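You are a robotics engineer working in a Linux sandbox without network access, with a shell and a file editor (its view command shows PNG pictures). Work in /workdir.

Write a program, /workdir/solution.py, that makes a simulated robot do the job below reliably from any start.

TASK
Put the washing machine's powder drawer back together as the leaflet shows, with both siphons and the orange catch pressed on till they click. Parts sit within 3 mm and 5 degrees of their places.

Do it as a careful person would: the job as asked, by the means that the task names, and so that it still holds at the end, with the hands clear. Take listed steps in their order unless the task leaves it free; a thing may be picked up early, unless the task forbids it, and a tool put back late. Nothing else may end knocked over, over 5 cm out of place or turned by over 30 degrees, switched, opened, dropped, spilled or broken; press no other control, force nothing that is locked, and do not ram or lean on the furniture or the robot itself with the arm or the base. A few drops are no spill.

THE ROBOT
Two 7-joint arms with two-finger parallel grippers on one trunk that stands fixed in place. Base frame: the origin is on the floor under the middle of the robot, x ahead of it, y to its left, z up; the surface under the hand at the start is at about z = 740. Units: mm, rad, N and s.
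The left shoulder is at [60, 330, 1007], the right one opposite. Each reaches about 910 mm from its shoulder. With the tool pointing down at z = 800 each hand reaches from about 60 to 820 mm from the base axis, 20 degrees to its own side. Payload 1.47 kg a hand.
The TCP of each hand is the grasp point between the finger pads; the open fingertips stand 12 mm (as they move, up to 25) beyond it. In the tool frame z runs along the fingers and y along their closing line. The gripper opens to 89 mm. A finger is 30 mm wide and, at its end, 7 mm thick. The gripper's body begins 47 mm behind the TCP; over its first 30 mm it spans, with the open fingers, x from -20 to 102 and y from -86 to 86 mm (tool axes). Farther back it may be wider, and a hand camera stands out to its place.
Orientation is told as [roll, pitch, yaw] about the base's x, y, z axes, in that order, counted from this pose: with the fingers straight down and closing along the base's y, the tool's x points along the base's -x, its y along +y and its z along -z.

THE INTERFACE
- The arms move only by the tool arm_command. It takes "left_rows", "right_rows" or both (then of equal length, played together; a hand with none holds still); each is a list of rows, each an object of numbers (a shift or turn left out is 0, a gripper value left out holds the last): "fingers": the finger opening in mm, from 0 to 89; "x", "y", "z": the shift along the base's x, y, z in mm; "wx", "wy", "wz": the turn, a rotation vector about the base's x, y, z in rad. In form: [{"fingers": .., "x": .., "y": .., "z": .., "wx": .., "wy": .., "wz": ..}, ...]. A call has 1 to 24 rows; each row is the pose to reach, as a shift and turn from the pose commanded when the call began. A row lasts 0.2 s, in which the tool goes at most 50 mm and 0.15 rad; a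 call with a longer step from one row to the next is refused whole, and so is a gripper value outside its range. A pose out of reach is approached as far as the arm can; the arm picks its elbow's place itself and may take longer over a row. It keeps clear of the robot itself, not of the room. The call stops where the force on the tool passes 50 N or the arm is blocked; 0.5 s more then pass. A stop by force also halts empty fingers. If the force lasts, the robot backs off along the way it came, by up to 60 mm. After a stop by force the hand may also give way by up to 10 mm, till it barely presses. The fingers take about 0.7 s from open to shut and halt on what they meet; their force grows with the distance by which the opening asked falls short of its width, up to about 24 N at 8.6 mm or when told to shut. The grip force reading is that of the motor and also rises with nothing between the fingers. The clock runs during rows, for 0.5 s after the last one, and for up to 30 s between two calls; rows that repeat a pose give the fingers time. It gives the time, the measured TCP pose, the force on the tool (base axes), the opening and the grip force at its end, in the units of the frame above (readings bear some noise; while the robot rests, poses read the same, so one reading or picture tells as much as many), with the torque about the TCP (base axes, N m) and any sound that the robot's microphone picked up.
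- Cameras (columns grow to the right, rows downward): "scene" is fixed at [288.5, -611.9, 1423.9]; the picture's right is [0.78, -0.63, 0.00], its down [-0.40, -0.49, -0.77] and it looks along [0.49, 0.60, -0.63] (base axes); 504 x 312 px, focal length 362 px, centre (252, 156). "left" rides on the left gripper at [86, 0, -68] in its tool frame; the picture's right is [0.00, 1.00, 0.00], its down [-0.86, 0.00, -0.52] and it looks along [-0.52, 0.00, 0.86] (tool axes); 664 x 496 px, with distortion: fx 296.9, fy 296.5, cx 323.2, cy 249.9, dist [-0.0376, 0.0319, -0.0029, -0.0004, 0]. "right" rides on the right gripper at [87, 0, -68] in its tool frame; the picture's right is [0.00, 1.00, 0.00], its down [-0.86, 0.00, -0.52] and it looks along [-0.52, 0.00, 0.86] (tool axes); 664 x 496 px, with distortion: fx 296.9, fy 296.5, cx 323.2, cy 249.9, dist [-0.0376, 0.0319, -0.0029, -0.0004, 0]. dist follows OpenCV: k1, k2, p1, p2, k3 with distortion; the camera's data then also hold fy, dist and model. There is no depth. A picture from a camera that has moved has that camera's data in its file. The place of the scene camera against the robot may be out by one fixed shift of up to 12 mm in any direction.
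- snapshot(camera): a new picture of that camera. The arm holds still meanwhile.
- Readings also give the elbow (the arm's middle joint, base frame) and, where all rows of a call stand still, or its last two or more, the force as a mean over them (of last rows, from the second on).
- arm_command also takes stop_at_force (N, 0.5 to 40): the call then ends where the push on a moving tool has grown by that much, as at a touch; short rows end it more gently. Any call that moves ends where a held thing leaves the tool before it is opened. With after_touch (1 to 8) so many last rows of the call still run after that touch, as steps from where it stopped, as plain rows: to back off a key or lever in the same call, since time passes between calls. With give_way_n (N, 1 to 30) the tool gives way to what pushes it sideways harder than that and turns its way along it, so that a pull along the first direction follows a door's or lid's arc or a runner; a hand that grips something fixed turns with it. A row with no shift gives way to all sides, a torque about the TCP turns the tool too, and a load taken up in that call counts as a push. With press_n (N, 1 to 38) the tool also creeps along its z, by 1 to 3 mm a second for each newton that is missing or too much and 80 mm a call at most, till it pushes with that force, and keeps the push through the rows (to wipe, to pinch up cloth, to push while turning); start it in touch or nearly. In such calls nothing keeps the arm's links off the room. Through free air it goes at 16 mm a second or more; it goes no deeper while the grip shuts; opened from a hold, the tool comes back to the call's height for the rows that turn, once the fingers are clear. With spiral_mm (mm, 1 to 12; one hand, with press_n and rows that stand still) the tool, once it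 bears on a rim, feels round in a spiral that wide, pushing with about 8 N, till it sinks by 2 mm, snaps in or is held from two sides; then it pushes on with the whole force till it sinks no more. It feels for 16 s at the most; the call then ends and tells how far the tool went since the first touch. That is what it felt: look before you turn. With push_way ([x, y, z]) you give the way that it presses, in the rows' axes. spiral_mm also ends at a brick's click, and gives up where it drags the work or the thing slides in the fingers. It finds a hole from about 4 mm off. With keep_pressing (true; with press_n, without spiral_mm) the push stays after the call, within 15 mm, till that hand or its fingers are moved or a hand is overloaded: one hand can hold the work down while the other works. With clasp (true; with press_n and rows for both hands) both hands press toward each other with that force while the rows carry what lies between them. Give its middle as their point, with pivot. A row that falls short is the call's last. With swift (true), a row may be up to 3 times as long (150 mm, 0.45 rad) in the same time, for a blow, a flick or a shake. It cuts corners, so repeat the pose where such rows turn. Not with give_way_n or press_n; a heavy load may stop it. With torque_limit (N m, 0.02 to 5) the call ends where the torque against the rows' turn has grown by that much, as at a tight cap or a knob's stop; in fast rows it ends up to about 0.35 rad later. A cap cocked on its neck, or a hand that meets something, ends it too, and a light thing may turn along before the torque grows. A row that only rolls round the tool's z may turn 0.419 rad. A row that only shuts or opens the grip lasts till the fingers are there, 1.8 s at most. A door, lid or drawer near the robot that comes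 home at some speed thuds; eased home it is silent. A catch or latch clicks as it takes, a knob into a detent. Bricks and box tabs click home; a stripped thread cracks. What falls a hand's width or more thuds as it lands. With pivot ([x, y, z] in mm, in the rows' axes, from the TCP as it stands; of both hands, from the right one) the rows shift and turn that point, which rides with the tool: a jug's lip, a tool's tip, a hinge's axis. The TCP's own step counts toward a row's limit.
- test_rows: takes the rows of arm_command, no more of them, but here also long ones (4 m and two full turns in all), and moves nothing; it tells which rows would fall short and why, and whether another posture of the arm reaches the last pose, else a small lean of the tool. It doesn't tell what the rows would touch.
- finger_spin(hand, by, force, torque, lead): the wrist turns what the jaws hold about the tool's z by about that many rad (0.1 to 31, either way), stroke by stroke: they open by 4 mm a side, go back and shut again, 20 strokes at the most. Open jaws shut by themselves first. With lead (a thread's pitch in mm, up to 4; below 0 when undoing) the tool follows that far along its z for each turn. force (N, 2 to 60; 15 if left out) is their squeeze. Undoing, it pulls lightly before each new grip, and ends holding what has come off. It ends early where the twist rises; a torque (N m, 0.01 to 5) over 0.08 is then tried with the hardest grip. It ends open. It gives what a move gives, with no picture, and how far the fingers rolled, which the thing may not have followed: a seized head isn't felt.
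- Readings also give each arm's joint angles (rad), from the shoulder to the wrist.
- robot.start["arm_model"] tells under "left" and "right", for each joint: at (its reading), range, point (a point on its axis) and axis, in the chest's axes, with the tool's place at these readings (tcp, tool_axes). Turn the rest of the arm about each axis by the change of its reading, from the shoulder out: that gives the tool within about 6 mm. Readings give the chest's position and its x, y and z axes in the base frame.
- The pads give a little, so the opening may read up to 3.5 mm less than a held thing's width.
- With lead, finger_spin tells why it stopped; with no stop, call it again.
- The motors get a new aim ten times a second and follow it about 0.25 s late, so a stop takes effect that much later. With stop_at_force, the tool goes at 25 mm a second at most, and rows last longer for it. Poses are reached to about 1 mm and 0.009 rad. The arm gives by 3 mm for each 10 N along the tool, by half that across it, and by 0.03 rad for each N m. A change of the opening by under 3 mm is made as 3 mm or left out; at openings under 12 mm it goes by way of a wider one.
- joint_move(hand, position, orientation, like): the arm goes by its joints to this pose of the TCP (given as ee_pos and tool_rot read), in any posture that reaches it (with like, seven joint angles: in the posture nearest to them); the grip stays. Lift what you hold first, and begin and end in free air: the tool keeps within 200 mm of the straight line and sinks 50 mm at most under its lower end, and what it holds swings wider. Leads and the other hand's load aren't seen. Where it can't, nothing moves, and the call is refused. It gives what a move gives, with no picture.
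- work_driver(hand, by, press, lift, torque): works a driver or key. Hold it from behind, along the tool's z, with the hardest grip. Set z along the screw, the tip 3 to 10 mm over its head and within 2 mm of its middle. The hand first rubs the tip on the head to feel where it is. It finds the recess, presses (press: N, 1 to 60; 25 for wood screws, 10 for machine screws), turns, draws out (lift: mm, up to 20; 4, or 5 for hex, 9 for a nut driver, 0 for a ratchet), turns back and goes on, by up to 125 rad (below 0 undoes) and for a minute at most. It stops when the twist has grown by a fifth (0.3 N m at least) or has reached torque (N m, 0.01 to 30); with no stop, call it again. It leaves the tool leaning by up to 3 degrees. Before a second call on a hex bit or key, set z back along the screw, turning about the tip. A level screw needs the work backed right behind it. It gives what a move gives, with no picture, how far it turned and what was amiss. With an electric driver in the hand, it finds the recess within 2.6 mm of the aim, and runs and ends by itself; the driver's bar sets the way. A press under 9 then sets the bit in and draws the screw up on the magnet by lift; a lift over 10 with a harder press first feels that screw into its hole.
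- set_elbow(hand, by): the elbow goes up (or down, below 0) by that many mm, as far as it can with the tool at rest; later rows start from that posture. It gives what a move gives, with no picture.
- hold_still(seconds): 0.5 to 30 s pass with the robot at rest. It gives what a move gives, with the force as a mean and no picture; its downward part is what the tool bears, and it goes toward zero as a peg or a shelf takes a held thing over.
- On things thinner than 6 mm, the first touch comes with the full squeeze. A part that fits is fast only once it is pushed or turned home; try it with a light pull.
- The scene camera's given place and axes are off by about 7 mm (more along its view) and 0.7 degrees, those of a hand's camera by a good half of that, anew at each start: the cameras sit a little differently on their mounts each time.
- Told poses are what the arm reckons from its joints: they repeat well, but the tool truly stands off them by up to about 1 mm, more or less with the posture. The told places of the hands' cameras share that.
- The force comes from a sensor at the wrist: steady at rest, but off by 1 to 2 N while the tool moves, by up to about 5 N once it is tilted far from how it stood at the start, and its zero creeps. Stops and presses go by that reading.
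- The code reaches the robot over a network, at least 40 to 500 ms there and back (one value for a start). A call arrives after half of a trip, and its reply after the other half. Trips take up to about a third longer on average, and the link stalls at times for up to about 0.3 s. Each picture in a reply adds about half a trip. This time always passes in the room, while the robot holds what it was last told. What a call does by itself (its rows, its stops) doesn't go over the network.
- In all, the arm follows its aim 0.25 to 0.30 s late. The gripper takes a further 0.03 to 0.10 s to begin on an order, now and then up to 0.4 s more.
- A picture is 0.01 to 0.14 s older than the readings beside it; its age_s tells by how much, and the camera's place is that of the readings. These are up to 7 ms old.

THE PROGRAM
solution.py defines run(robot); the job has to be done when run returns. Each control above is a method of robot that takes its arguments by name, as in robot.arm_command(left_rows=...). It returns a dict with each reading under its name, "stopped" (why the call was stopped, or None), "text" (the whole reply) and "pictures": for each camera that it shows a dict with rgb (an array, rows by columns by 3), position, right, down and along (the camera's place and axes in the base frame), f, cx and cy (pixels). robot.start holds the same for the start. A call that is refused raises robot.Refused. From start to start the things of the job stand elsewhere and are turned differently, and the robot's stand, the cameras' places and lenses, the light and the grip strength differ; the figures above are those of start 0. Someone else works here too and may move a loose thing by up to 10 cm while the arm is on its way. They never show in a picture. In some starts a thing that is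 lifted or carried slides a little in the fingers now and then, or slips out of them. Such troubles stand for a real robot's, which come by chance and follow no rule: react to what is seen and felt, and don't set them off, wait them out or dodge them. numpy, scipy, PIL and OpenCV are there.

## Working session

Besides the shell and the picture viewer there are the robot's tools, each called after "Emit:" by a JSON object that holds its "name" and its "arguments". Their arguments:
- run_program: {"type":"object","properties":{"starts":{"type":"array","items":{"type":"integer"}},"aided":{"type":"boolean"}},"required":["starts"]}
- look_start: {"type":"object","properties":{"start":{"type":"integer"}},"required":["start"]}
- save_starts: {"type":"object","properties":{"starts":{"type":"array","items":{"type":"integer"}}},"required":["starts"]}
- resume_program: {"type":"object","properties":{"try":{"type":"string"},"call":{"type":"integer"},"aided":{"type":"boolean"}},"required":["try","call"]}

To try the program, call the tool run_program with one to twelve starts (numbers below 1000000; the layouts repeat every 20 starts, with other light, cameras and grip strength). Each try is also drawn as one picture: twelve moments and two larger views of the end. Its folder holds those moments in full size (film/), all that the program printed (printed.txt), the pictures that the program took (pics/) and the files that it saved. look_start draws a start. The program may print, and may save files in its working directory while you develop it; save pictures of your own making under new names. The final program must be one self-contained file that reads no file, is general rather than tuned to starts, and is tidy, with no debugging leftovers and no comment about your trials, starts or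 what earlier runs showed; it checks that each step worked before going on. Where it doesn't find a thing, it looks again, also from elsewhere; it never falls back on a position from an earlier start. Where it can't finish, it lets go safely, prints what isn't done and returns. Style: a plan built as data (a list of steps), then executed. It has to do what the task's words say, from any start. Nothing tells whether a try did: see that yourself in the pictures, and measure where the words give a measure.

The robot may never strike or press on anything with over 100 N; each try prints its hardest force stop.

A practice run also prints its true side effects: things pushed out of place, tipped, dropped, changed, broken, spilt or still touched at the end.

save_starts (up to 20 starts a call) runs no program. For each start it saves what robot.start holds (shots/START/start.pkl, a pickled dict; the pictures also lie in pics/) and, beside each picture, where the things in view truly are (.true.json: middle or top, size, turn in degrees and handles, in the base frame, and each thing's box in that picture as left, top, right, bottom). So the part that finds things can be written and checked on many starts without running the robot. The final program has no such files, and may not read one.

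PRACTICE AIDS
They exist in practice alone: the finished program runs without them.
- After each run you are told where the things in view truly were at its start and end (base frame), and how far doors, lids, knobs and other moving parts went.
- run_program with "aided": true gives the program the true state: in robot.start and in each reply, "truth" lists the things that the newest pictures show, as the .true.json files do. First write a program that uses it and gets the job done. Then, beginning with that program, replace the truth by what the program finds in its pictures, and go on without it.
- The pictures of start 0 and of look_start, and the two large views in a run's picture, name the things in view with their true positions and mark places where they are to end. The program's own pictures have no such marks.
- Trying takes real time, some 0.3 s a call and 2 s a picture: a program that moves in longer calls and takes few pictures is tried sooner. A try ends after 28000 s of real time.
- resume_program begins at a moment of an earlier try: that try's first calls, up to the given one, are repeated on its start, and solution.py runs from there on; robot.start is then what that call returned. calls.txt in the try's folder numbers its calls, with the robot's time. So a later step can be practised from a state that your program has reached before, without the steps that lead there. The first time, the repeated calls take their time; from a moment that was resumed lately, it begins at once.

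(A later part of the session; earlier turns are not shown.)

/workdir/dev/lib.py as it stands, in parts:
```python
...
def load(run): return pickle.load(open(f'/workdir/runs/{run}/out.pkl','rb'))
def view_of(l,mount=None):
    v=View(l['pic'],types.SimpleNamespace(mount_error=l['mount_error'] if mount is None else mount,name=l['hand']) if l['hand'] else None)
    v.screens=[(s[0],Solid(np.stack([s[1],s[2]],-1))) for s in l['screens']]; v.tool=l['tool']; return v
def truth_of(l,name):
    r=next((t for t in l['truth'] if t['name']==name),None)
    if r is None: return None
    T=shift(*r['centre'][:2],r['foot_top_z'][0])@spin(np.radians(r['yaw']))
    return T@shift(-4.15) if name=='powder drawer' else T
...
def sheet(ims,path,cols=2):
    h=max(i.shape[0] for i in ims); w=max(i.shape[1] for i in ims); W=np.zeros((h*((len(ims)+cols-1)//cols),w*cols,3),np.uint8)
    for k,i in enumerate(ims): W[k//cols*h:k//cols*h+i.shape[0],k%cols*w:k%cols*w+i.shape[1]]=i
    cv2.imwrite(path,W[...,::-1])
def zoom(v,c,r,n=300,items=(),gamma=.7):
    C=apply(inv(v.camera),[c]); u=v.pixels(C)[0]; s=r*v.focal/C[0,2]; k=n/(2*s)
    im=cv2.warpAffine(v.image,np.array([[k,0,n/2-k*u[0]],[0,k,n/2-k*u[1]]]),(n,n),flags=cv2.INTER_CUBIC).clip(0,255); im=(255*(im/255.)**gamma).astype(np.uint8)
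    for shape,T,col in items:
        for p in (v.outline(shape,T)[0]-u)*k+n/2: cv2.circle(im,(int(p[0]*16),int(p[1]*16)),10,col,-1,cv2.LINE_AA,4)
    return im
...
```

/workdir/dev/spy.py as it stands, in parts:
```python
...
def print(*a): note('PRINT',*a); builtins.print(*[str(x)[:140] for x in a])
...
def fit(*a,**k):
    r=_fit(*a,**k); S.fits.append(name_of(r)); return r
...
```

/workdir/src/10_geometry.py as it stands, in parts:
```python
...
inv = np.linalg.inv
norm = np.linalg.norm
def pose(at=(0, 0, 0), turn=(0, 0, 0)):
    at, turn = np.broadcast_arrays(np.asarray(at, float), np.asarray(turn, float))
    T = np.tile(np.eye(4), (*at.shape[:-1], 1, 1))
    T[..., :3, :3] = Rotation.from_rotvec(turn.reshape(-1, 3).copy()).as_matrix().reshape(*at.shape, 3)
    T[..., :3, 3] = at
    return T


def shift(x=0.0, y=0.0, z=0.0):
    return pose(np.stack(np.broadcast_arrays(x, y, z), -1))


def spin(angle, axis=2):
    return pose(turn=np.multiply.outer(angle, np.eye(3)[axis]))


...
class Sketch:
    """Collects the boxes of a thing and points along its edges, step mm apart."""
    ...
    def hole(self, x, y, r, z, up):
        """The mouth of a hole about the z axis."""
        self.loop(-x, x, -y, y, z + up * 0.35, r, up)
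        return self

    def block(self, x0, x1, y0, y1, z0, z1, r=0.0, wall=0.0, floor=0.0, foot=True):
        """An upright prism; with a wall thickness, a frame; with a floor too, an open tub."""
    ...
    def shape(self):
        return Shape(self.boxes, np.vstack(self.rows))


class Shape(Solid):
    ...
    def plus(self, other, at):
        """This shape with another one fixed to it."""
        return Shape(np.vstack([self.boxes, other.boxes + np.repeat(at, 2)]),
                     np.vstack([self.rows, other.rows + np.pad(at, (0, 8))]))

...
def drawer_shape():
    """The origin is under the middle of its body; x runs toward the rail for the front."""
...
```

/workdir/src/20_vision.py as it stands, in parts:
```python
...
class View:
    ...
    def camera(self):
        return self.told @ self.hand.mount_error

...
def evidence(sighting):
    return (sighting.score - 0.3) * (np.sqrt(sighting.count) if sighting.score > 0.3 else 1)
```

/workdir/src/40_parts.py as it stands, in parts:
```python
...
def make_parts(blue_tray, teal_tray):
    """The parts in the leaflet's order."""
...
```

Emit:
{"name": "run_program", "arguments": {"starts": [0,4,21,28], "aided": true}}

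```text
start 0: the program ran to its end; ended at 1110 s after 465 calls; force stops 0; side effects: none; picture: runs/017_start0/film.png
truly, at the start (base frame, mm): powder drawer middle [674.0, 38.0, 769.0], turned 172.0 degrees; liquid gate middle [768.0, 386.0, 775.0], turned -93.0 degrees; lane divider middle [765.0, 316.0, 775.0], turned -93.0 degrees; dosing insert middle [645.0, -248.0, 776.0], turned -94.0 degrees; softener lid middle [749.0, -266.0, 756.0], turned -94.0 degrees; drawer front middle [691.0, -362.0, 780.0], turned -94.0 degrees; softener siphon middle [762.0, 246.0, 763.0], turned -93.0 degrees; bleach siphon middle [668.0, 381.0, 763.0], turned -93.0 degrees; release catch middle [636.0, 337.0, 751.0], turned 21.0 degrees; blue parts tray middle [720.0, 318.0, 749.0], turned -93.0 degrees
truly, at the end (base frame, mm): powder drawer middle [549.0, 31.0, 769.0], turned -93.0 degrees; dosing insert middle [513.0, -57.0, 776.0], turned -93.0 degrees; softener lid middle [577.0, -34.0, 795.0], turned 86.0 degrees; drawer front middle [691.0, -362.0, 780.0], turned -94.0 degrees; bleach siphon middle [585.0, 93.0, 767.0], turned -135.0 degrees; release catch middle [556.0, 147.0, 797.0], turned -93.0 degrees; teal parts tray middle [696.0, -297.0, 746.0], turned -94.0 degrees; blue parts tray middle [720.0, 318.0, 749.0], turned -93.0 degrees
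Trying to fit the release catch: the release catch has moved
Trying to fit the release catch: the release catch does not go into its place
Trying to fit the release catch: the powder drawer has been moved
Trying to fit the release catch: the drawer cannot be brought within reach
Trying to fit the release catch: the drawer cannot be brought within reach
Trying to fit the release catch: the drawer cannot be brought within reach
Trying to fit the release catch: the drawer cannot be brought within reach
Trying to fit the release catch: the drawer cannot be brought within reach
Trying to fit the release catch: the drawer cannot be brought within reach
Trying to fit the release catch: the drawer cannot be brought within reach
Not done: fit the release catch; fit the drawer front; take the hands clear

start 4: the program ran to its end; ended at 1437 s after 687 calls; force stops 0; side effects: none; picture: runs/017_start4/film.png
truly, at the start (base frame, mm): powder drawer middle [509.0, -16.0, 769.0], turned -40.0 degrees; liquid gate middle [660.0, 340.0, 775.0], turned -90.0 degrees; lane divider middle [660.0, 270.0, 775.0], turned -90.0 degrees; dosing insert middle [540.0, -295.0, 776.0], turned -90.0 degrees; softener lid middle [645.0, -305.0, 756.0], turned -90.0 degrees; drawer front middle [595.0, -405.0, 780.0], turned -90.0 degrees; softener siphon middle [660.0, 200.0, 763.0], turned -90.0 degrees; bleach siphon middle [560.0, 330.0, 763.0], turned -90.0 degrees; release catch middle [560.0, 230.0, 751.0], turned -90.0 degrees; blue parts tray middle [615.0, 270.0, 749.0], turned -90.0 degrees
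truly, at the end (base frame, mm): powder drawer middle [513.0, 5.0, 769.0], turned -89.0 degrees; liquid gate middle [481.0, 39.0, 775.0], turned -89.0 degrees; lane divider middle [545.0, 14.0, 775.0], turned -90.0 degrees; dosing insert middle [483.0, -84.0, 776.0], turned -89.0 degrees; softener lid middle [545.0, -49.0, 788.0], turned -89.0 degrees; drawer front middle [595.0, -405.0, 780.0], turned -90.0 degrees; bleach siphon middle [544.0, 70.0, 767.0], turned -66.0 degrees; release catch middle [512.0, 121.0, 797.0], turned -89.0 degrees; teal parts tray middle [595.0, -340.0, 746.0], turned -90.0 degrees; blue parts tray middle [615.0, 270.0, 749.0], turned -90.0 degrees
Trying to fit the softener siphon: the softener siphon slipped out of the left hand
Trying to fit the bleach siphon: the bleach siphon slipped out of the left hand
Trying to fit the bleach siphon: the bleach siphon slipped out of the left hand
Trying to fit the release catch: the drawer has been moved
Trying to fit the release catch: the powder drawer is not to be seen
Trying to fit the release catch: the powder drawer is not to be seen
Trying to fit the release catch: the powder drawer is not to be seen
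Trying to fit the release catch: the drawer has been moved
Trying to fit the release catch: the release catch slipped out of the left hand
Trying to fit the release catch: the powder drawer is not to be seen
Trying to fit the release catch: the powder drawer has moved
Trying to fit the release catch: the powder drawer is not to be seen
Trying to fit the release catch: the powder drawer is not to be seen
Not done: fit the release catch; fit the drawer front; take the hands clear

start 21: the program ran to its end; ended at 2458 s after 867 calls; force stops 0; side effects: none; picture: runs/017_start21/film.png
truly, at the start (base frame, mm): powder drawer middle [580.0, -81.0, 769.0], turned 17.0 degrees; liquid gate middle [654.0, 336.0, 775.0], turned -84.0 degrees; lane divider middle [661.0, 267.0, 775.0], turned -84.0 degrees; dosing insert middle [540.0, -345.0, 776.0], turned -90.0 degrees; softener lid middle [645.0, -355.0, 756.0], turned -90.0 degrees; drawer front middle [595.0, -455.0, 780.0], turned -90.0 degrees; softener siphon middle [668.0, 197.0, 763.0], turned -84.0 degrees; bleach siphon middle [556.0, 316.0, 763.0], turned -84.0 degrees; release catch middle [538.0, 244.0, 751.0], turned -155.0 degrees; teal parts tray middle [595.0, -390.0, 746.0], turned -90.0 degrees; blue parts tray middle [617.0, 262.0, 749.0], turned -84.0 degrees
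truly, at the end (base frame, mm): 
Trying to fit the liquid gate: the liquid gate slipped out of the left hand
Trying to fit the dosing insert: the dosing insert slipped out of the right hand
Trying to fit the release catch: the release catch slipped out of the left hand
Trying to fit the release catch: the release catch slipped out of the left hand
Trying to fit the release catch: the release catch does not go into its place
Trying to fit the release catch: the powder drawer has been moved
Trying to fit the release catch: the powder drawer is not to be seen
Trying to fit the release catch: the powder drawer is not to be seen
Trying to fit the release catch: the powder drawer is not to be seen
Trying to fit the release catch: the powder drawer is not to be seen
Trying to fit the release catch: the powder drawer is not to be seen
Trying to fit the release catch: the powder drawer is not to be seen
Not done: fit the release catch; fit the drawer front; take the hands clear

start 28: the program ran to its end; ended at 744 s after 338 calls; force stops 0; side effects: none; picture: runs/017_start28/film.png
truly, at the start (base frame, mm): powder drawer middle [736.0, -2.0, 769.0], turned 166.0 degrees; liquid gate middle [590.0, -390.0, 775.0], turned 90.0 degrees; lane divider middle [590.0, -320.0, 775.0], turned 90.0 degrees; dosing insert middle [706.0, 268.0, 776.0], turned 94.0 degrees; softener lid middle [600.0, 270.0, 756.0], turned 94.0 degrees; drawer front middle [643.0, 374.0, 780.0], turned 94.0 degrees; softener siphon middle [590.0, -250.0, 763.0], turned 90.0 degrees; bleach siphon middle [690.0, -380.0, 763.0], turned 90.0 degrees; release catch middle [727.0, -355.0, 751.0], turned 171.0 degrees; drawer leaflet middle [391.0, -11.0, 873.0], turned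 92.0 degrees; blue parts tray middle [635.0, -320.0, 749.0], turned 90.0 degrees; yellow t-shirt middle [367.0, 406.0, 776.0], its own corners (two of the hem, then the upper outer ends) [[446.0, 410.0, 745.0], [374.0, 402.0, 745.0], [318.0, 504.0, 745.0], [422.0, 329.0, 745.0]], the middle of its top edge [283.0, 429.0, 749.0], 21% lying open
truly, at the end (base frame, mm): powder drawer middle [622.0, 3.0, 769.0], turned 89.0 degrees; liquid gate middle [652.0, -32.0, 775.0], turned 89.0 degrees; lane divider middle [590.0, -6.0, 775.0], turned 89.0 degrees; dosing insert middle [656.0, 92.0, 776.0], turned 89.0 degrees; softener lid middle [592.0, 66.0, 795.0], turned 89.0 degrees; drawer front middle [625.0, 134.0, 778.0], turned 89.0 degrees; bleach siphon middle [589.0, -61.0, 767.0], turned 94.0 degrees; release catch middle [619.0, -113.0, 797.0], turned -91.0 degrees; yellow t-shirt middle [367.0, 406.0, 776.0], its own corners (two of the hem, then the upper outer ends) [[446.0, 410.0, 745.0], [374.0, 402.0, 745.0], [318.0, 504.0, 745.0], [422.0, 329.0, 745.0]], the middle of its top edge [283.0, 429.0, 749.0], 21% lying open; small washing tub middle [370.0, 415.0, 785.0], turned 90.0 degrees; blue parts tray middle [635.0, -320.0, 749.0], turned 90.0 degrees; teal parts tray middle [647.0, 309.0, 746.0], turned 94.0 degrees; drawer leaflet middle [391.0, -11.0, 873.0], turned 92.0 degrees
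The drawer is back together.
```

```bash
cd /workdir; f(){ awk '/^install\(release catch/{p=1} p' runs/$1/log.txt | cut -c1-140 | head -$2; }; echo 0; f 017_start0 46; echo 4;  f 017_start4 22; grep -E 'FINAL|leaflet|accept tub' runs/017_start{0,4,21,28}/log.txt | cut -c6-200 | awk '!s[$1 $3]++'
```

```text
0
install(release catch) #322
  examine(release catch) #322
    accept release catch 0.74/209 [637 338 750] lean 0 yaw -159 | err [ 1  0 -1] 0 21
  take(left, release catch, grip(w24/40 tip[-9.  0.  4.] z[ 0.  0. -1.] c31)) #327
PRINT Trying to fit the release catch: the release catch has moved
install(release catch) #329
  accept release catch 0.82/288 [675 294 751] lean 0 yaw 27 | err [0 1 0] 0 27
  examine(release catch) #337
    accept release catch 0.78/288 [676 293 751] lean 0 yaw 28 | err [1 0 0] 0 27
  take(left, release catch, grip(w20/36 tip[ 0. -0.  4.] z[ 0. -0. -1.] c31)) #345
  insert(left, release catch, <insert 38 grip(w20/36 tip[ 0. -0.  4.] z[ 0. -0. -1.] c31) at [559. 137. 790.]>) #350
    drawer by right 0.74/1150 [ 0.  -1.  -0.4] [-0.2 -0.1  0.2]
    drawer by left 0.54/984 [0.9 1.8 1. ] [ 0.1 -0.1  0. ]
    regauge True ['0.67/50', '0.85/58'] [ 2.  0. -2.] [-0.2  1.9  0.1]
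    drawer by left 0.54/850 [-0.  -0.   0.3] [ 0.1 -0.  -0. ]
    lower True [-0.6 -0.6  1.9] [-0.   0.3  0.2]
  examine(release catch) #363
    accept release catch 0.81/260 [558 136 798] lean 0 yaw -90 | err [1 0 0] 0 -90
  in_place True [-0.1 -1.6  0.3] [ 0.   0.  -0.3]
  press(release catch) #370
    !! 373 heard: snap
  examine(release catch) #374
    accept release catch 0.85/205 [556 137 797] lean 0 yaw -89 | err [1 0 0] 0 -89
  in_place False [-0.6 -2.9 -0.5] [-0.  -0.   0.9]
  take(left, release catch, grip(w20/36 tip[ 0. -0.  4.] z[ 0. -0. -1.] c25)) #378
  insert(left, release catch, <insert 32 grip(w20/36 tip[ 0. -0.  4.] z[ 0. -0. -1.] c25) at [559. 136. 790.]>) #383
    drawer by right 0.43/1182 [-5.3 -1.7  3.1] [ 0.5  0.1 -0.8]
    drawer by left 0.24/1001 [1.9 1.4 0.4] [-0.  -0.1 -0. ]
    regauge True ['0.54/79', '0.67/78'] [ 0.7  1.4 -0.9] [ 2.1  3.3 -0.7]
    drawer by left 0.20/883 [ 0.1 -1.2 -0.3] [-0.1  0.   0.1]
    lower True [ 0.6  0.  -1.8] [ 0.1  0.  -0.3]
  examine(release catch) #395
    accept release catch 0.79/191 [558 142 797] lean 0 yaw -92 | err [1 1 0] 0 -92
  in_place True [-0.6 -1.1 -3.7] [-0.  -0.  -1.2]
  press(release catch) #402
  examine(release catch) #406
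    accept release catch 0.70/208 [557 141 796] lean 0 yaw -92 | err [ 1  0 -1] 0 -91
  in_place True [-0.3 -2.  -4.4] [-0.   0.  -0.9]
  press(release catch) #411
  examine(release catch) #416
    accept release catch 0.74/224 [556 141 796] lean 0 yaw -91 | err [ 1  0 -1] 0 -91
  in_place False [ 0.  -2.7 -4.1] [-0.  -0.  -0.2]
  take(left, release catch, grip(w20/36 tip[ 0. -0.  7.] z[ 0. -0. -1.] c32)) #420
PRINT Trying to fit the release catch: the release catch does not go into its place
install(release catch) #426
  insert(left, release catch, <insert 37 grip(w20/36 tip[ 0. -0.  7.] z[ 0. -0. -1.] c32) at [559. 141. 794.]>) #426
4
install(release catch) #433
  examine(release catch) #433
    accept release catch 0.86/198 [560 230 749] lean 0 yaw 90 | err [ 0  0 -2] 0 -90
  take(left, release catch, grip(w20/36 tip[ 0. -0.  4.] z[ 0. -0. -1.] c26)) #438
  insert(left, release catch, <insert 33 grip(w20/36 tip[ 0. -0.  4.] z[ 0. -0. -1.] c26) at [501.  83. 789.]>) #443
    drawer by right 0.75/1123 [-0.7  0.2 -0.3] [-0.   0.2  0.1]
    drawer by left 0.64/1123 [ 0.9 -1.3 -0.7] [-0.   0.1 -0.2]
    regauge True ['0.73/47', '0.94/49'] [1.1 0.  0.1] [-0.1  3.6  0.1]
    drawer by left 0.61/1028 [0.1 0.  0.1] [-0.  0. -0.]
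    lower True [-0.6 -0.   3.5] [   0.    -0.1 -179.8]
  examine(release catch) #454
    accept release catch 0.84/260 [497  83 796] lean 0 yaw -91 | err [ 0  0 -2] 0 -91
  in_place False [-0.1 -2.6  0.8] [ 0.   0.  -0.1]
  take(left, release catch, grip(w20/36 tip[ 0. -0.  4.] z[ 0. -0. -1.] c24)) #460
  insert(left, release catch, <insert 32 grip(w20/36 tip[ 0. -0.  4.] z[ 0. -0. -1.] c24) at [500.  83. 788.]>) #465
    drawer by right 0.75/1124 [-1.2  0.1  0.6] [0.1 0.2 0.7]
    drawer by left 0.62/1103 [ 0.7 -1.2 -0.6] [ 0.   0.1 -0.1]
    regauge True ['0.80/47', '0.91/51'] [ 0.9  0.  -0.7] [-0.2  3.1  0. ]
    drawer by left 0.60/1023 [-0.1 -0.1 -0.1] [-0.  0. -0.]
    lower True [-0.2  0.5  3.1] [ 0.3  0.1 -0. ]
  examine(release catch) #476
    accept release catch 0.79/257 [495  83 796] lean 0 yaw -91 | err [-1  0 -2] 0 -90
017_start0/log.txt:  accept leaflet 0.64/349 [829  -9 872] lean 27 yaw 95
017_start0/log.txt:  accept tub 0.54/563 [ 993 -421  785] lean 0 yaw 90
017_start0/log.txt:FINAL ivider:[1 1 0]t0 d gate:[1 1 0]t0 siphon:[1 0 0]t0 siphon:[0 1 0]t0 insert:[0 0 0]t0 er lid:[1 0 1]t0  catch:[0 1 0]t0  front:[254 162   2]t0
017_start4/log.txt:  accept leaflet 0.63/347 [870 -76 872] lean 27 yaw -86 | err [-22  -5  -1] 0 -85
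017_start4/log.txt:  accept tub 0.55/609 [ 887 -462  785] lean 0 yaw 90
017_start4/log.txt:FINAL ivider:[1 0 0]t0 d gate:[0 0 0]t0 siphon:[0 1 0]t0 siphon:[0 0 0]t0 insert:[-1  0  0]t0 er lid:[-8 -1 -6]t34  catch:[0 1 0]t0  front:[280  75   2]t0
017_start21/log.txt:  accept leaflet 0.78/333 [ 837 -141  872] lean 27 yaw -85 | err [-22  -6  -1] 0 -85
017_start21/log.txt:  accept tub 0.51/582 [ 883 -522  785] lean 0 yaw 90
017_start21/log.txt:FINAL ivider:[ 1 -1  0]t0 d gate:[0 0 0]t0 siphon:[0 0 0]t0 siphon:[1 0 0]t0 insert:[0 1 0]t0 er lid:[1 0 1]t0  catch:[ 19 139 -50]t179  front:[256 135   2]t0
017_start28/log.txt:  accept leaflet 0.73/281 [416  -2 872] lean 27 yaw 90 | err [25  9 -1] 0 92
017_start28/log.txt:  accept tub 0.56/578 [369 423 785] lean 0 yaw -90 | err [-1  8  0] 0 90
017_start28/log.txt:FINAL ivider:[0 0 0]t0 d gate:[0 1 0]t0 siphon:[0 0 0]t0 siphon:[0 0 0]t0 insert:[ 0 -1  0]t0 er lid:[ 0 -1  1]t0  catch:[0 1 0]t0  front:[ 0 -1  0]t0
```

```bash
cd /workdir; f(){ awk '/^install\(release catch/{p=1} p' runs/$1/log.txt | cut -c1-140 | sed -n "$2"; }; echo 4;  f 017_start4 23,52p; echo 21; f 017_start21 1,75p | grep -v 'drawer by'
```

```text
4
  in_place True [ 0.3 -2.2  0.7] [ 0.   0.  -0.6]
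  press(release catch) #482
    !! 485 heard: snap
  examine(release catch) #486
    accept release catch 0.87/206 [493  83 795] lean 0 yaw -89 | err [-1  0 -2] 0 -89
  in_place False [-0.3 -4.  -0.5] [0.  0.  0.8]
  take(left, release catch, grip(w20/36 tip[ 0. -0.  4.] z[ 0. -0. -1.] c26)) #491
  insert(left, release catch, <insert 33 grip(w20/36 tip[ 0. -0.  4.] z[ 0. -0. -1.] c26) at [497.  83. 788.]>) #496
    drawer by right 0.40/1167 [-8.4 -2.1  3.3] [-0.3  0.2  0.5]
PRINT Trying to fit the release catch: the drawer has been moved
survey() #500
  !! 501 heard: pop, thud, thud
  !! unfold right [-0.4  0.2  0.8  1.6  0.4  1.4  1.7] [ 0.4 -0.6 -0.1  2.3 -0.2  1.1  0.3]
  REJECT powder drawer 0.36/1876 [497 -33 772] lean 0 yaw -90 | err [ -1 -46   3] 0 -93
PRINT Trying to fit the release catch: the powder drawer is not to be seen
survey() #510
  !! unfold right [ 0.4 -0.6 -0.2  2.2 -0.2  1.2  0.3] [ 0.5 -0.2 -0.1  1.9 -0.1  1.1  0.4]
  REJECT powder drawer 0.32/3667 [497 -33 772] lean 0 yaw -90 | err [ -1 -46   3] 0 -93
PRINT Trying to fit the release catch: the powder drawer is not to be seen
survey() #520
  !! unfold right [ 0.6 -0.2 -0.2  1.9 -0.2  1.1  0.4] [ 0.5 -0.4 -0.2  2.1 -0.2  1.1  0.4]
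  REJECT powder drawer 0.36/3220 [497 -33 772] lean 0 yaw -90 | err [ -1 -46   3] 0 -93
PRINT Trying to fit the release catch: the powder drawer is not to be seen
survey() #530
  !! unfold right [ 0.6 -0.4 -0.3  2.1 -0.2  1.2  0.4] [ 0.6 -0.6 -0.2  2.3 -0.2  1.2  0.4]
  accept powder drawer 0.42/4537 [498  14 774] lean 0 yaw -93 | err [0 1 5] 0 -93
stage() #540
  berth [510.  -25.2 740. ] [  0.   0. -90.]
  take(right, powder drawer, grip(w2/36 tip[ 15. -64.  33.] z[ 0.  0. -1.] c27)) #541
install(release catch) #548
21
install(release catch) #320
  examine(release catch) #320
    accept release catch 0.75/214 [538 243 752] lean 0 yaw -155 | err [ 0 -1  1] 0 -155
  take(left, release catch, grip(w24/40 tip[0. 0. 4.] z[ 0.  0. -1.] c26)) #325
  insert(left, release catch, <insert 35 grip(w24/40 tip[0. 0. 4.] z[ 0.  0. -1.] c26) at [500.  55. 790.]>) #331
    !! 332 stopped in row 10 (left hand): the held thing left the tool; the commanded pose is now the measured one
PRINT Trying to fit the release catch: the release catch slipped out of the left hand
install(release catch) #332
  accept release catch 0.78/432 [597 208 752] lean 0 yaw 12 | err [0 0 1] 180 12
  examine(release catch) #339
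    accept release catch 0.81/410 [597 208 752] lean 0 yaw 12 | err [0 0 1] 180 12
  take(left, release catch, grip(w24/40 tip[0. 0. 4.] z[ 0.  0. -1.] c25)) #345
  insert(left, release catch, <insert 34 grip(w24/40 tip[0. 0. 4.] z[ 0.  0. -1.] c25) at [500.  55. 790.]>) #350
    regauge True ['0.75/103', '0.77/105'] [-1.4  0.   1.2] [-0.   0.1  0. ]
    !! 361 the left tool went since the first touch: [1.0, 0.7, 0.0]
    !! 362 the left tool went since the first touch: [0.8, 0.7, 0.0]
    lower False [-1.1  3.1  7.5] [ 0.1  0.1 -0.6]
    regauge True ['0.75/110', '0.79/108'] [ 0.2 -0.1 -0.2] [ 0.   0.9 -0.2]
    !! 370 the left tool went since the first touch: [1.1, 0.3, 0.0]
    !! 371 the left tool went since the first touch: [1.0, 0.8, 0.0]
    lower False [-0.1  2.7  8. ] [-0.1 -0.1 -0.1]
    regauge True ['0.76/108', '0.76/107'] [ 0.   0.1 -0. ] [-0.  0. -0.]
    !! 379 the left tool went since the first touch: [0.9, 0.8, 0.0]
    !! 380 the left tool went since the first touch: [0.6, 0.4, 0.0]
    lower False [-0.7  2.3  7.8] [ 0.1 -0.4 -0.1]
    put_aside(left) #381
      set_down(left, release catch, < 0 grip(w24/40 tip[1. 0. 5.] z[-0.02 -0.   -1.  ] c25) at [640.  60. 740.]>) #383
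  examine(release catch) #387
    accept release catch 0.85/404 [642  61 748] lean 0 yaw -91 | err [-1  0  1] 180 -91
  take(left, release catch, grip(w20/36 tip[ 0. -0.  4.] z[ 0. -0. -1.] c24)) #396
  insert(left, release catch, <insert 31 grip(w20/36 tip[ 0. -0.  4.] z[ 0. -0. -1.] c24) at [503.  56. 790.]>) #402
    regauge True ['0.87/47', '0.91/47'] [-0.6  0.   0.3] [ 0.2  0.6 -0.3]
    !! 412 the left tool went since the first touch: [-1.2, -0.5, 0.0]
    !! 413 the left tool went since the first touch: [-0.9, -0.5, 0.0]
    lower False [ 1.2 -1.1  8.4] [-0.1 -0.2 -0.6]
    regauge True ['0.89/48', '0.89/48'] [ 0.1 -0.  -0.1] [ 0.  0. -0.]
    !! 421 the left tool went since the first touch: [-0.1, -0.1, -0.1]
    !! 422 the left tool went since the first touch: [-0.6, 0.0, 0.0]
    lower False [0.7 0.4 8.5] [ 0.3  0.1 -0.3]
    regauge True ['0.90/72', '0.90/71'] [-0.3  0.2  0.3] [ 0. -0. -0.]
    !! 430 the left tool went since the first touch: [-0.6, -0.1, 0.0]
    !! 431 the left tool went since the first touch: [-0.3, 0.3, 0.0]
    lower False [0.1 0.6 9.1] [ 0.   0.  -0.4]
    put_aside(left) #432
      set_down(left, release catch, < 0 grip(w20/36 tip[-0.  1.  4.] z[ 0.   -0.01 -1.  ] c24) at [380. 100. 740.]>) #434
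  examine(release catch) #438
    accept release catch 0.75/373 [380 101 748] lean 0 yaw 88 | err [ 0 -1  1] 180 -92
  take(left, release catch, grip(w20/36 tip[ 0. -0.  4.] z[ 0. -0. -1.] c25)) #446
  insert(left, release catch, <insert 32 grip(w20/36 tip[ 0. -0.  4.] z[ 0. -0. -1.] c25) at [509.  56. 790.]>) #451
    !! 452 stopped in row 6 (left hand): the held thing left the tool; the commanded pose is now the measured one
PRINT Trying to fit the release catch: the release catch slipped out of the left hand
install(release catch) #452
  accept release catch 0.77/520 [387 104 751] lean 90 yaw -58 | err [-1  0  1] 90 -68
  examine(release catch) #459
    accept release catch 0.68/520 [387 104 750] lean 90 yaw 121 | err [-1  0  0] 90 -68
  take(right, release catch, grip(w14/30 tip[-3.  0.  7.] z[-1.  0.  0.] c20)) #467
  set_down(right, release catch, <set_down 276 grip(w14/30 tip[-3.  0.  7.] z[-1.  0.  0.] c20) at [374. 103. 750.]>) #472
```

```bash
cd /workdir/dev && cat > t10.py <<'E'
from lib import *
L=load('017_start21'); ims=[]
for l in L:
    if 340<l['call']<346 or 388<l['call']<396 or 460<l['call']<468 or 321<l['call']<326:
        r=next(t for t in l['truth'] if t['name']=='release catch'); ims.append(zoom(view_of(l),r['centre'],22,260)); print(l['call'],r['centre'],r['yaw'],r['tilt'],r['size'])
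sheet(ims,'/tmp/a.png',6)
E
python t10.py
```

```text
323 [538.0, 244.0, 751.0] -155.0 0 [20.0, 24.0, 14.0]
325 [538.0, 244.0, 751.0] -155.0 0 [20.0, 24.0, 14.0]
341 [597.0, 208.0, 751.0] 12.0 180 [20.0, 24.0, 14.0]
343 [597.0, 208.0, 751.0] 12.0 180 [20.0, 24.0, 14.0]
345 [597.0, 208.0, 751.0] 12.0 180 [20.0, 24.0, 14.0]
390 [643.0, 61.0, 747.0] -91.0 180 [20.0, 24.0, 14.0]
393 [643.0, 61.0, 747.0] -91.0 180 [20.0, 24.0, 14.0]
461 [388.0, 104.0, 750.0] -68.0 90 [20.0, 24.0, 14.0]
464 [388.0, 104.0, 750.0] -68.0 90 [20.0, 24.0, 14.0]
466 [388.0, 104.0, 750.0] -68.0 90 [20.0, 24.0, 14.0]
```

View /tmp/a.png

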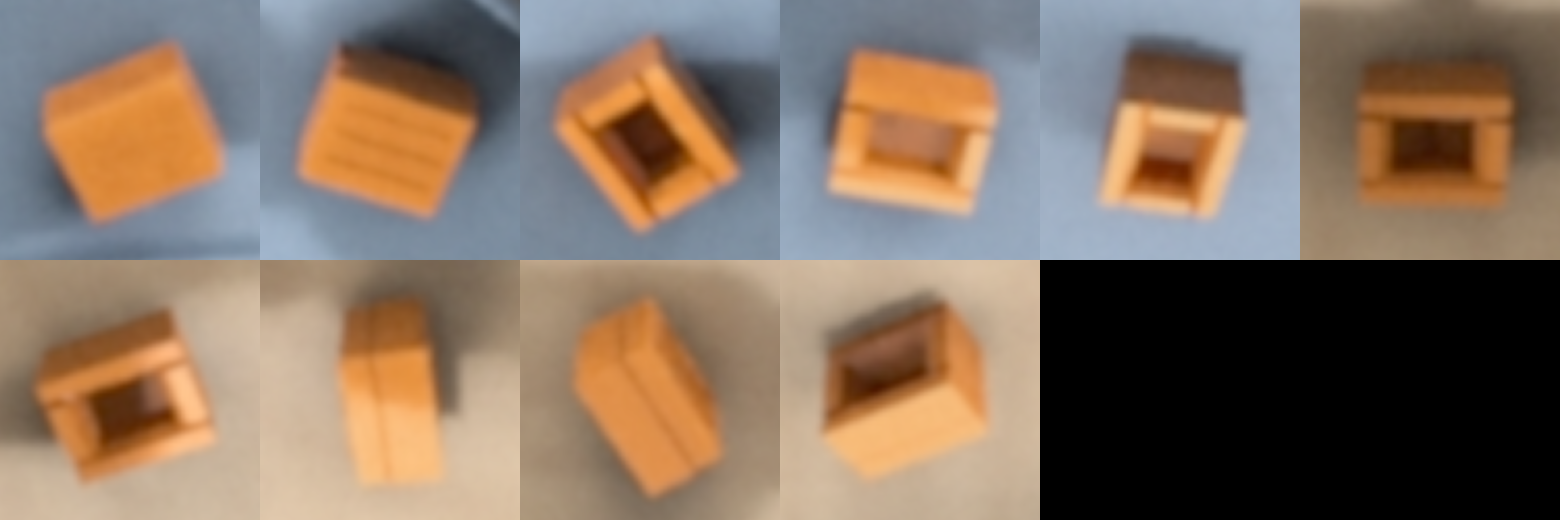

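```bash
cd /workdir/dev && cat > t10.py <<'E'
from lib import *
L=load('017_start21')
for lo,hi in ((340,346),(388,396),(460,468),(321,326)):
    ls=[l for l in L if lo<l['call']<hi]; V=[view_of(l) for l in ls]; r=next(t for t in ls[0]['truth'] if t['name']=='release catch')
    T0=ls[-1]['things']['release catch']; out=[]
    for hx,hy in ((5.5,7.5),(5,7),(4.5,6.5),(4.5,6.8),(4.8,6.6),(4.2,6.2)):
        S=Sketch(1.2).block(-10.05,10.05,-12,12,0,13.8).hole(hx,hy,0,0,-1).shape(); m=pose(S.middle)
        a=[fit(S,T,V,(2,2,2,.04,.04,.04)) for T in (T0,T0@m@spin(np.pi,0)@inv(m))]
        out.append(' '.join(f'{s.score:.2f}/{s.count}={evidence(s):.1f}' for s in a))
    print(r['tilt'],*out,sep=' | ')
E
python t10.py
```

```text
180 | 0.80/441=10.5 0.70/573=9.5 | 0.80/441=10.5 0.66/561=8.5 | 0.80/441=10.5 0.65/555=8.3 | 0.80/441=10.5 0.66/555=8.4 | 0.80/441=10.5 0.66/555=8.4 | 0.80/441=10.5 0.68/543=8.9
180 | 0.86/265=9.1 0.70/353=7.4 | 0.86/265=9.1 0.69/345=7.2 | 0.86/265=9.1 0.72/341=7.7 | 0.86/265=9.1 0.72/341=7.8 | 0.86/265=9.1 0.71/341=7.5 | 0.86/265=9.1 0.74/333=8.1
90 | 0.68/529=8.8 0.69/499=8.7 | 0.68/521=8.7 0.68/494=8.5 | 0.68/517=8.7 0.68/491=8.3 | 0.69/517=8.8 0.68/491=8.4 | 0.68/517=8.7 0.68/491=8.4 | 0.69/509=8.9 0.68/485=8.3
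0 | 0.79/294=8.4 0.66/382=7.1 | 0.79/294=8.4 0.68/374=7.4 | 0.79/294=8.4 0.67/370=7.1 | 0.79/294=8.4 0.67/370=7.1 | 0.79/294=8.4 0.68/370=7.3 | 0.79/294=8.4 0.68/362=7.2
```

```bash
cd /workdir/dev && cat > t11.py <<'E'
from lib import *
from itertools import groupby
rng=np.random.default_rng(0); P={p.name:p for p in make_parts(None,None)}
for run in sys.argv[1:]:
    L=load(run); 
    for tag,g in groupby(L,key=lambda l:(l['tag'][-32:],tuple(l['fitted']),l['hand'])):
        g=list(g); l=g[0]
        if len(l['fitted'])<5 or l['call']>490 or 'survey' in l['tag']: continue
        Tt=truth_of(l,'powder drawer')
        if Tt is None or min(norm(view_of(x).camera[:3,3]-Tt[:3,3]) for x in g)>400: continue
        S=drawer_shape()
        for n in l['fitted']: S=S.plus(P[n].shape,P[n].place)
        known=[(l['things'][n],P[n].shape) for n in P if n not in l['fitted'] and n not in l['lost']]
        V=[view_of(x) for x in g]; out=[]
        for d in ((0,0),(0,2.5),(0,-2.5),(2.5,0)):
            s=fit(S,Tt@shift(*d),V,(2,2,.7,.004,.004,.013),known); e=(inv(Tt)@s.T)[:3,3]
            out.append(f"{s.score:.2f} {e.round(1)}")
        print(l['call'],l['hand'][0],len(g),l['tag'].split()[-3][:6],'had',(inv(Tt)@l['things']['powder drawer'])[:2,3].round(1),s.count,*(out if len(set(o[:4] for o in out))>1 else out[:1]),sep=' ')
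E
OMP_NUM_THREADS=1 python t11.py 017_start0 | cut -c1-170 | tail -32
```

```text
293 r 3 look_c had [-0.3  0.2] 1426 0.68 [-0.2  1.4 -0.9]
300 r 1 pick_u had [-0.3  0.2] 0 0.00 [0. 0. 0.]
308 l 1 insert had [-0.3  0.2] 1460 0.55 [0.7 1.1 0. ]
309 r 1 insert had [0.6 1.1] 757 0.66 [-0.5  0.4 -0.9]
311 r 1 delive had [-0.3  0.4] 724 0.65 [-0.7  0.4 -0.6]
320 r 2 look_c had [-0.5  0.3] 2385 0.66 [-0.7  0.4 -0.4]
325 l 2 look_c had [-0.6  0.3] 178 0.77 [-0.7  0.8  0.3] 0.77 [-1.1  1.2  0.5] 0.75 [-0.2  0.3  0.1] 0.76 [-0.1  0.3  0.1]
332 l 3 locate had [-0.6  0.3] 1298 0.56 [-0.3 -0.1  0.3]
340 l 3 look_c had [-0.6  0.3] 1050 0.61 [ 0.3 -0.1  1.3] 0.60 [ 0.3 -0.1  1.3] 0.60 [ 0.4 -0.2  1.2] 0.60 [ 0.4 -0.1  1.3]
347 l 1 pick_u had [-0.6  0.3] 52 0.63 [-0.1 -0.2 -0. ] 0.63 [-0.3 -0.1  0. ] 0.57 [ 0.4 -0.4 -0.1] 0.62 [ 1.8 -0.7 -0.1]
356 r 1 insert had [-0.6  0.3] 1149 0.74 [-0.5 -0.7 -0.8]
357 l 1 insert had [-0.6 -0.6] 987 0.55 [0.4 1.3 0.3] 0.54 [0.3 1.3 0.3] 0.54 [0.4 1.2 0.3] 0.55 [0.4 1.3 0.3]
359 l 1 delive had [0.3 1.1] 847 0.55 [0.3 1.2 0.5] 0.55 [0.3 1.2 0.6] 0.56 [0.3 1.2 0.6] 0.56 [0.3 1.2 0.5]
367 l 4 look_c had [0.2 2. ] 5132 0.51 [0.1 1.2 0.4] 0.50 [0.  1.1 0.3] 0.51 [0.1 1.1 0.3] 0.51 [0.1 1.2 0.4]
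380 l 1 pick_u had [1.2 2.1] 1162 0.58 [0.3 1.5 0.3]
387 r 1 insert had [2.2 2. ] 1162 0.33 [ 0.6 -0.3  0.8] 0.36 [-2.8 -0.7  0.6] 0.35 [-2.3 -1.9  1.5] 0.32 [ 0.7 -1.6  1.7]
388 l 1 insert had [-3.  0.] 1000 0.21 [ 0.4  0.2 -0.6] 0.21 [-1.2  0.9 -0.5] 0.22 [ 1.5 -3.2 -1.3] 0.23 [ 3.3 -2.   0.8]
390 l 1 delive had [2.8 5. ] 923 0.24 [ 0.  -0.   0.4] 0.22 [-1.2  3.2  0.7] 0.23 [ 2.  -3.5  1.2] 0.23 [ 3.6 -0.3  0.8]
399 l 6 look_c had [-0.2  4.9] 6710 0.46 [-0.3  1.3  0.3]
423 l 1 pick_u had [-0.1  4. ] 1184 0.59 [0.1 1.4 0.2]
430 r 1 insert had [2.9 1. ] 1132 0.31 [ 2.   0.2 -0.4] 0.31 [-0.1  0.3 -0.1] 0.32 [0.2 0.2 0.9] 0.30 [3.6 0.2 0.1]
431 l 1 insert had [-2.2 -0.5] 1078 0.23 [ 1.6 -0.3 -0. ] 0.20 [-1.4  2.2 -0. ] 0.21 [ 1.6 -3.2 -0.2] 0.24 [ 1.7 -0.   0.2]
433 l 1 delive had [3.5 5.6] 1009 0.19 [ 1.2 -1.5 -0.3] 0.21 [-1.3  1.4  0.6] 0.20 [-0.1  0.9 -0.5] 0.21 [ 4.  -1.6  0.2]
442 l 2 look_c had [0.4 6.4] 2671 0.57 [0.7 1.8 0.4]
```

```bash
cd /workdir; f(){ awk '/^install\(release catch/{p=1} p' runs/$1/log.txt | cut -c1-150 | sed -n "$2"; }; f 017_start21 76,112p | grep -v 'drawer by'; grep -E -B1 -A9 'slipped' runs/017_start21/log.txt | head -24 | cut -c1-150
```

```text
  examine(release catch) #476
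    accept release catch 0.63/476 [379 100 751] lean 90 yaw -29 | err [0 0 1] 90 -30
  take(right, release catch, grip(w24/40 tip[-0.  0. 17.] z[-0.87  0.   -0.5 ] c64)) #485
  set_down(right, release catch, <set_down 189 grip(w24/40 tip[-0.  0. 17.] z[-0.87  0.   -0.5 ] c64) at [380. 100. 740.]>) #491
  examine(release catch) #497
    !! unfold right [-2.6 -0.6  1.9  1.5 -2.6 -1.5  2.4] [-0.3 -0.2  0.   2.1  0.   1.2 -0.2]
    accept release catch 0.79/432 [380  99 748] lean 0 yaw -119 | err [ 0 -1  1] 180 -120
  take(left, release catch, grip(w20/36 tip[ 0. -0.  4.] z[ 0. -0. -1.] c23)) #507
  insert(left, release catch, <insert 30 grip(w20/36 tip[ 0. -0.  4.] z[ 0. -0. -1.] c23) at [509.  56. 790.]>) #512
    regauge True ['0.90/47', '0.90/47'] [-0.3 -0.  -0.5] [ 0. -0. -0.]
    !! 522 the left tool went since the first touch: [-1.3, -0.8, 0.0]
    !! 523 the left tool went since the first touch: [-1.2, -0.4, 0.0]
    lower False [ 1.5 -1.8  9.4] [-0.1 -0.2 -0.6]
    regauge True ['0.89/53', '0.90/53'] [-0.1  0.  -0. ] [ 0. -0. -0.]
    !! 531 the left tool went since the first touch: [-0.8, -0.6, 0.0]
    !! 532 the left tool went since the first touch: [0.1, 0.2, 0.0]
    lower False [ 0.5 -0.2  8.3] [-0.   0.3 -0. ]
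    regauge True ['0.88/47', '0.88/47'] [ 0.1  0.  -0.1] [ 0. -0. -0.]
    !! 540 the left tool went since the first touch: [-0.3, -0.2, -0.1]
    !! 541 the left tool went since the first touch: [-0.9, -0.6, 0.0]
    lower False [ 1.5 -0.5  9. ] [ 0.3 -0.4 -0.6]
    put_aside(left) #542
      set_down(left, release catch, < 0 grip(w20/36 tip[-0.  0.  3.] z[ 0.  0. -1.] c23) at [660.  60. 740.]>) #544
  examine(release catch) #548
    accept release catch 0.82/373 [661  63 748] lean 0 yaw -92 | err [ 0 -1  1] 180 -92
  take(left, release catch, grip(w24/40 tip[0. 0. 4.] z[ 0.  0. -1.] c27)) #556
  insert(left, release catch, <insert 36 grip(w24/40 tip[0. 0. 4.] z[ 0.  0. -1.] c27) at [513.  57. 790.]>) #562
    !! 115 stopped in row 5 (left hand): the held thing left the tool; the commanded pose is now the measured one
PRINT Trying to fit the liquid gate: the liquid gate slipped out of the left hand
install(liquid gate) #115
  accept liquid gate 0.70/593 [654 336 776] lean 0 yaw 96 | err [0 0 1] 0 -84
  examine(liquid gate) #122
    accept liquid gate 0.71/551 [654 336 776] lean 0 yaw 96 | err [0 0 1] 0 -84
  take(left, liquid gate, grip(w4/20 tip[ 0.  0. 27.] z[ 0. -0. -1.] c15)) #129
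  insert(left, liquid gate, <insert 20 grip(w4/20 tip[ 0.  0. 27.] z[ 0. -0. -1.] c15) at [468. -26. 744.]>) #134
    drawer by right 0.78/1052 [-0.6  0.8  0.7] [ 0.3  0.2 -0.1]
    drawer by left 0.62/935 [ 0.9 -1.3  0.3] [0.1 0.1 0. ]
    regauge True ['0.81/260', '0.82/260'] [-0.1 -0.1 -0.2] [ 0.   0.1 -0. ]
--
    !! 253 stopped in row 11 (right hand): the held thing left the tool; the commanded pose is now the measured one
PRINT Trying to fit the dosing insert: the dosing insert slipped out of the right hand
install(dosing insert) #253
  accept dosing insert 0.77/1031 [ 563 -253  779] lean 18 yaw 90 | err [0 0 0] 19 -90
  examine(dosing insert) #260
    accept dosing insert 0.70/988 [ 563 -253  779] lean 18 yaw -90 | err [0 0 0] 19 -90
  take(right, dosing insert, grip(w4/20 tip[ 0. -0. 46.] z[ 0. -0. -1.] c29)) #266
  insert(right, dosing insert, <insert 32 grip(w4/20 tip[ 0. -0. 46.] z[ 0. -0. -1.] c29) at [ 468. -151.  744.]>) #271
    drawer by left 0.62/1112 [ 0.4  0.2 -0.3] [ 0.3  0.1 -0.1]
    drawer by right 0.70/1177 [-1.   0.2 -0.5] [-0.1  0.2  0. ]
    regauge True ['0.61/470', '0.62/470'] [-0.4 -0.1  0.1] [ 0.  -0.  -0.1]
--
```

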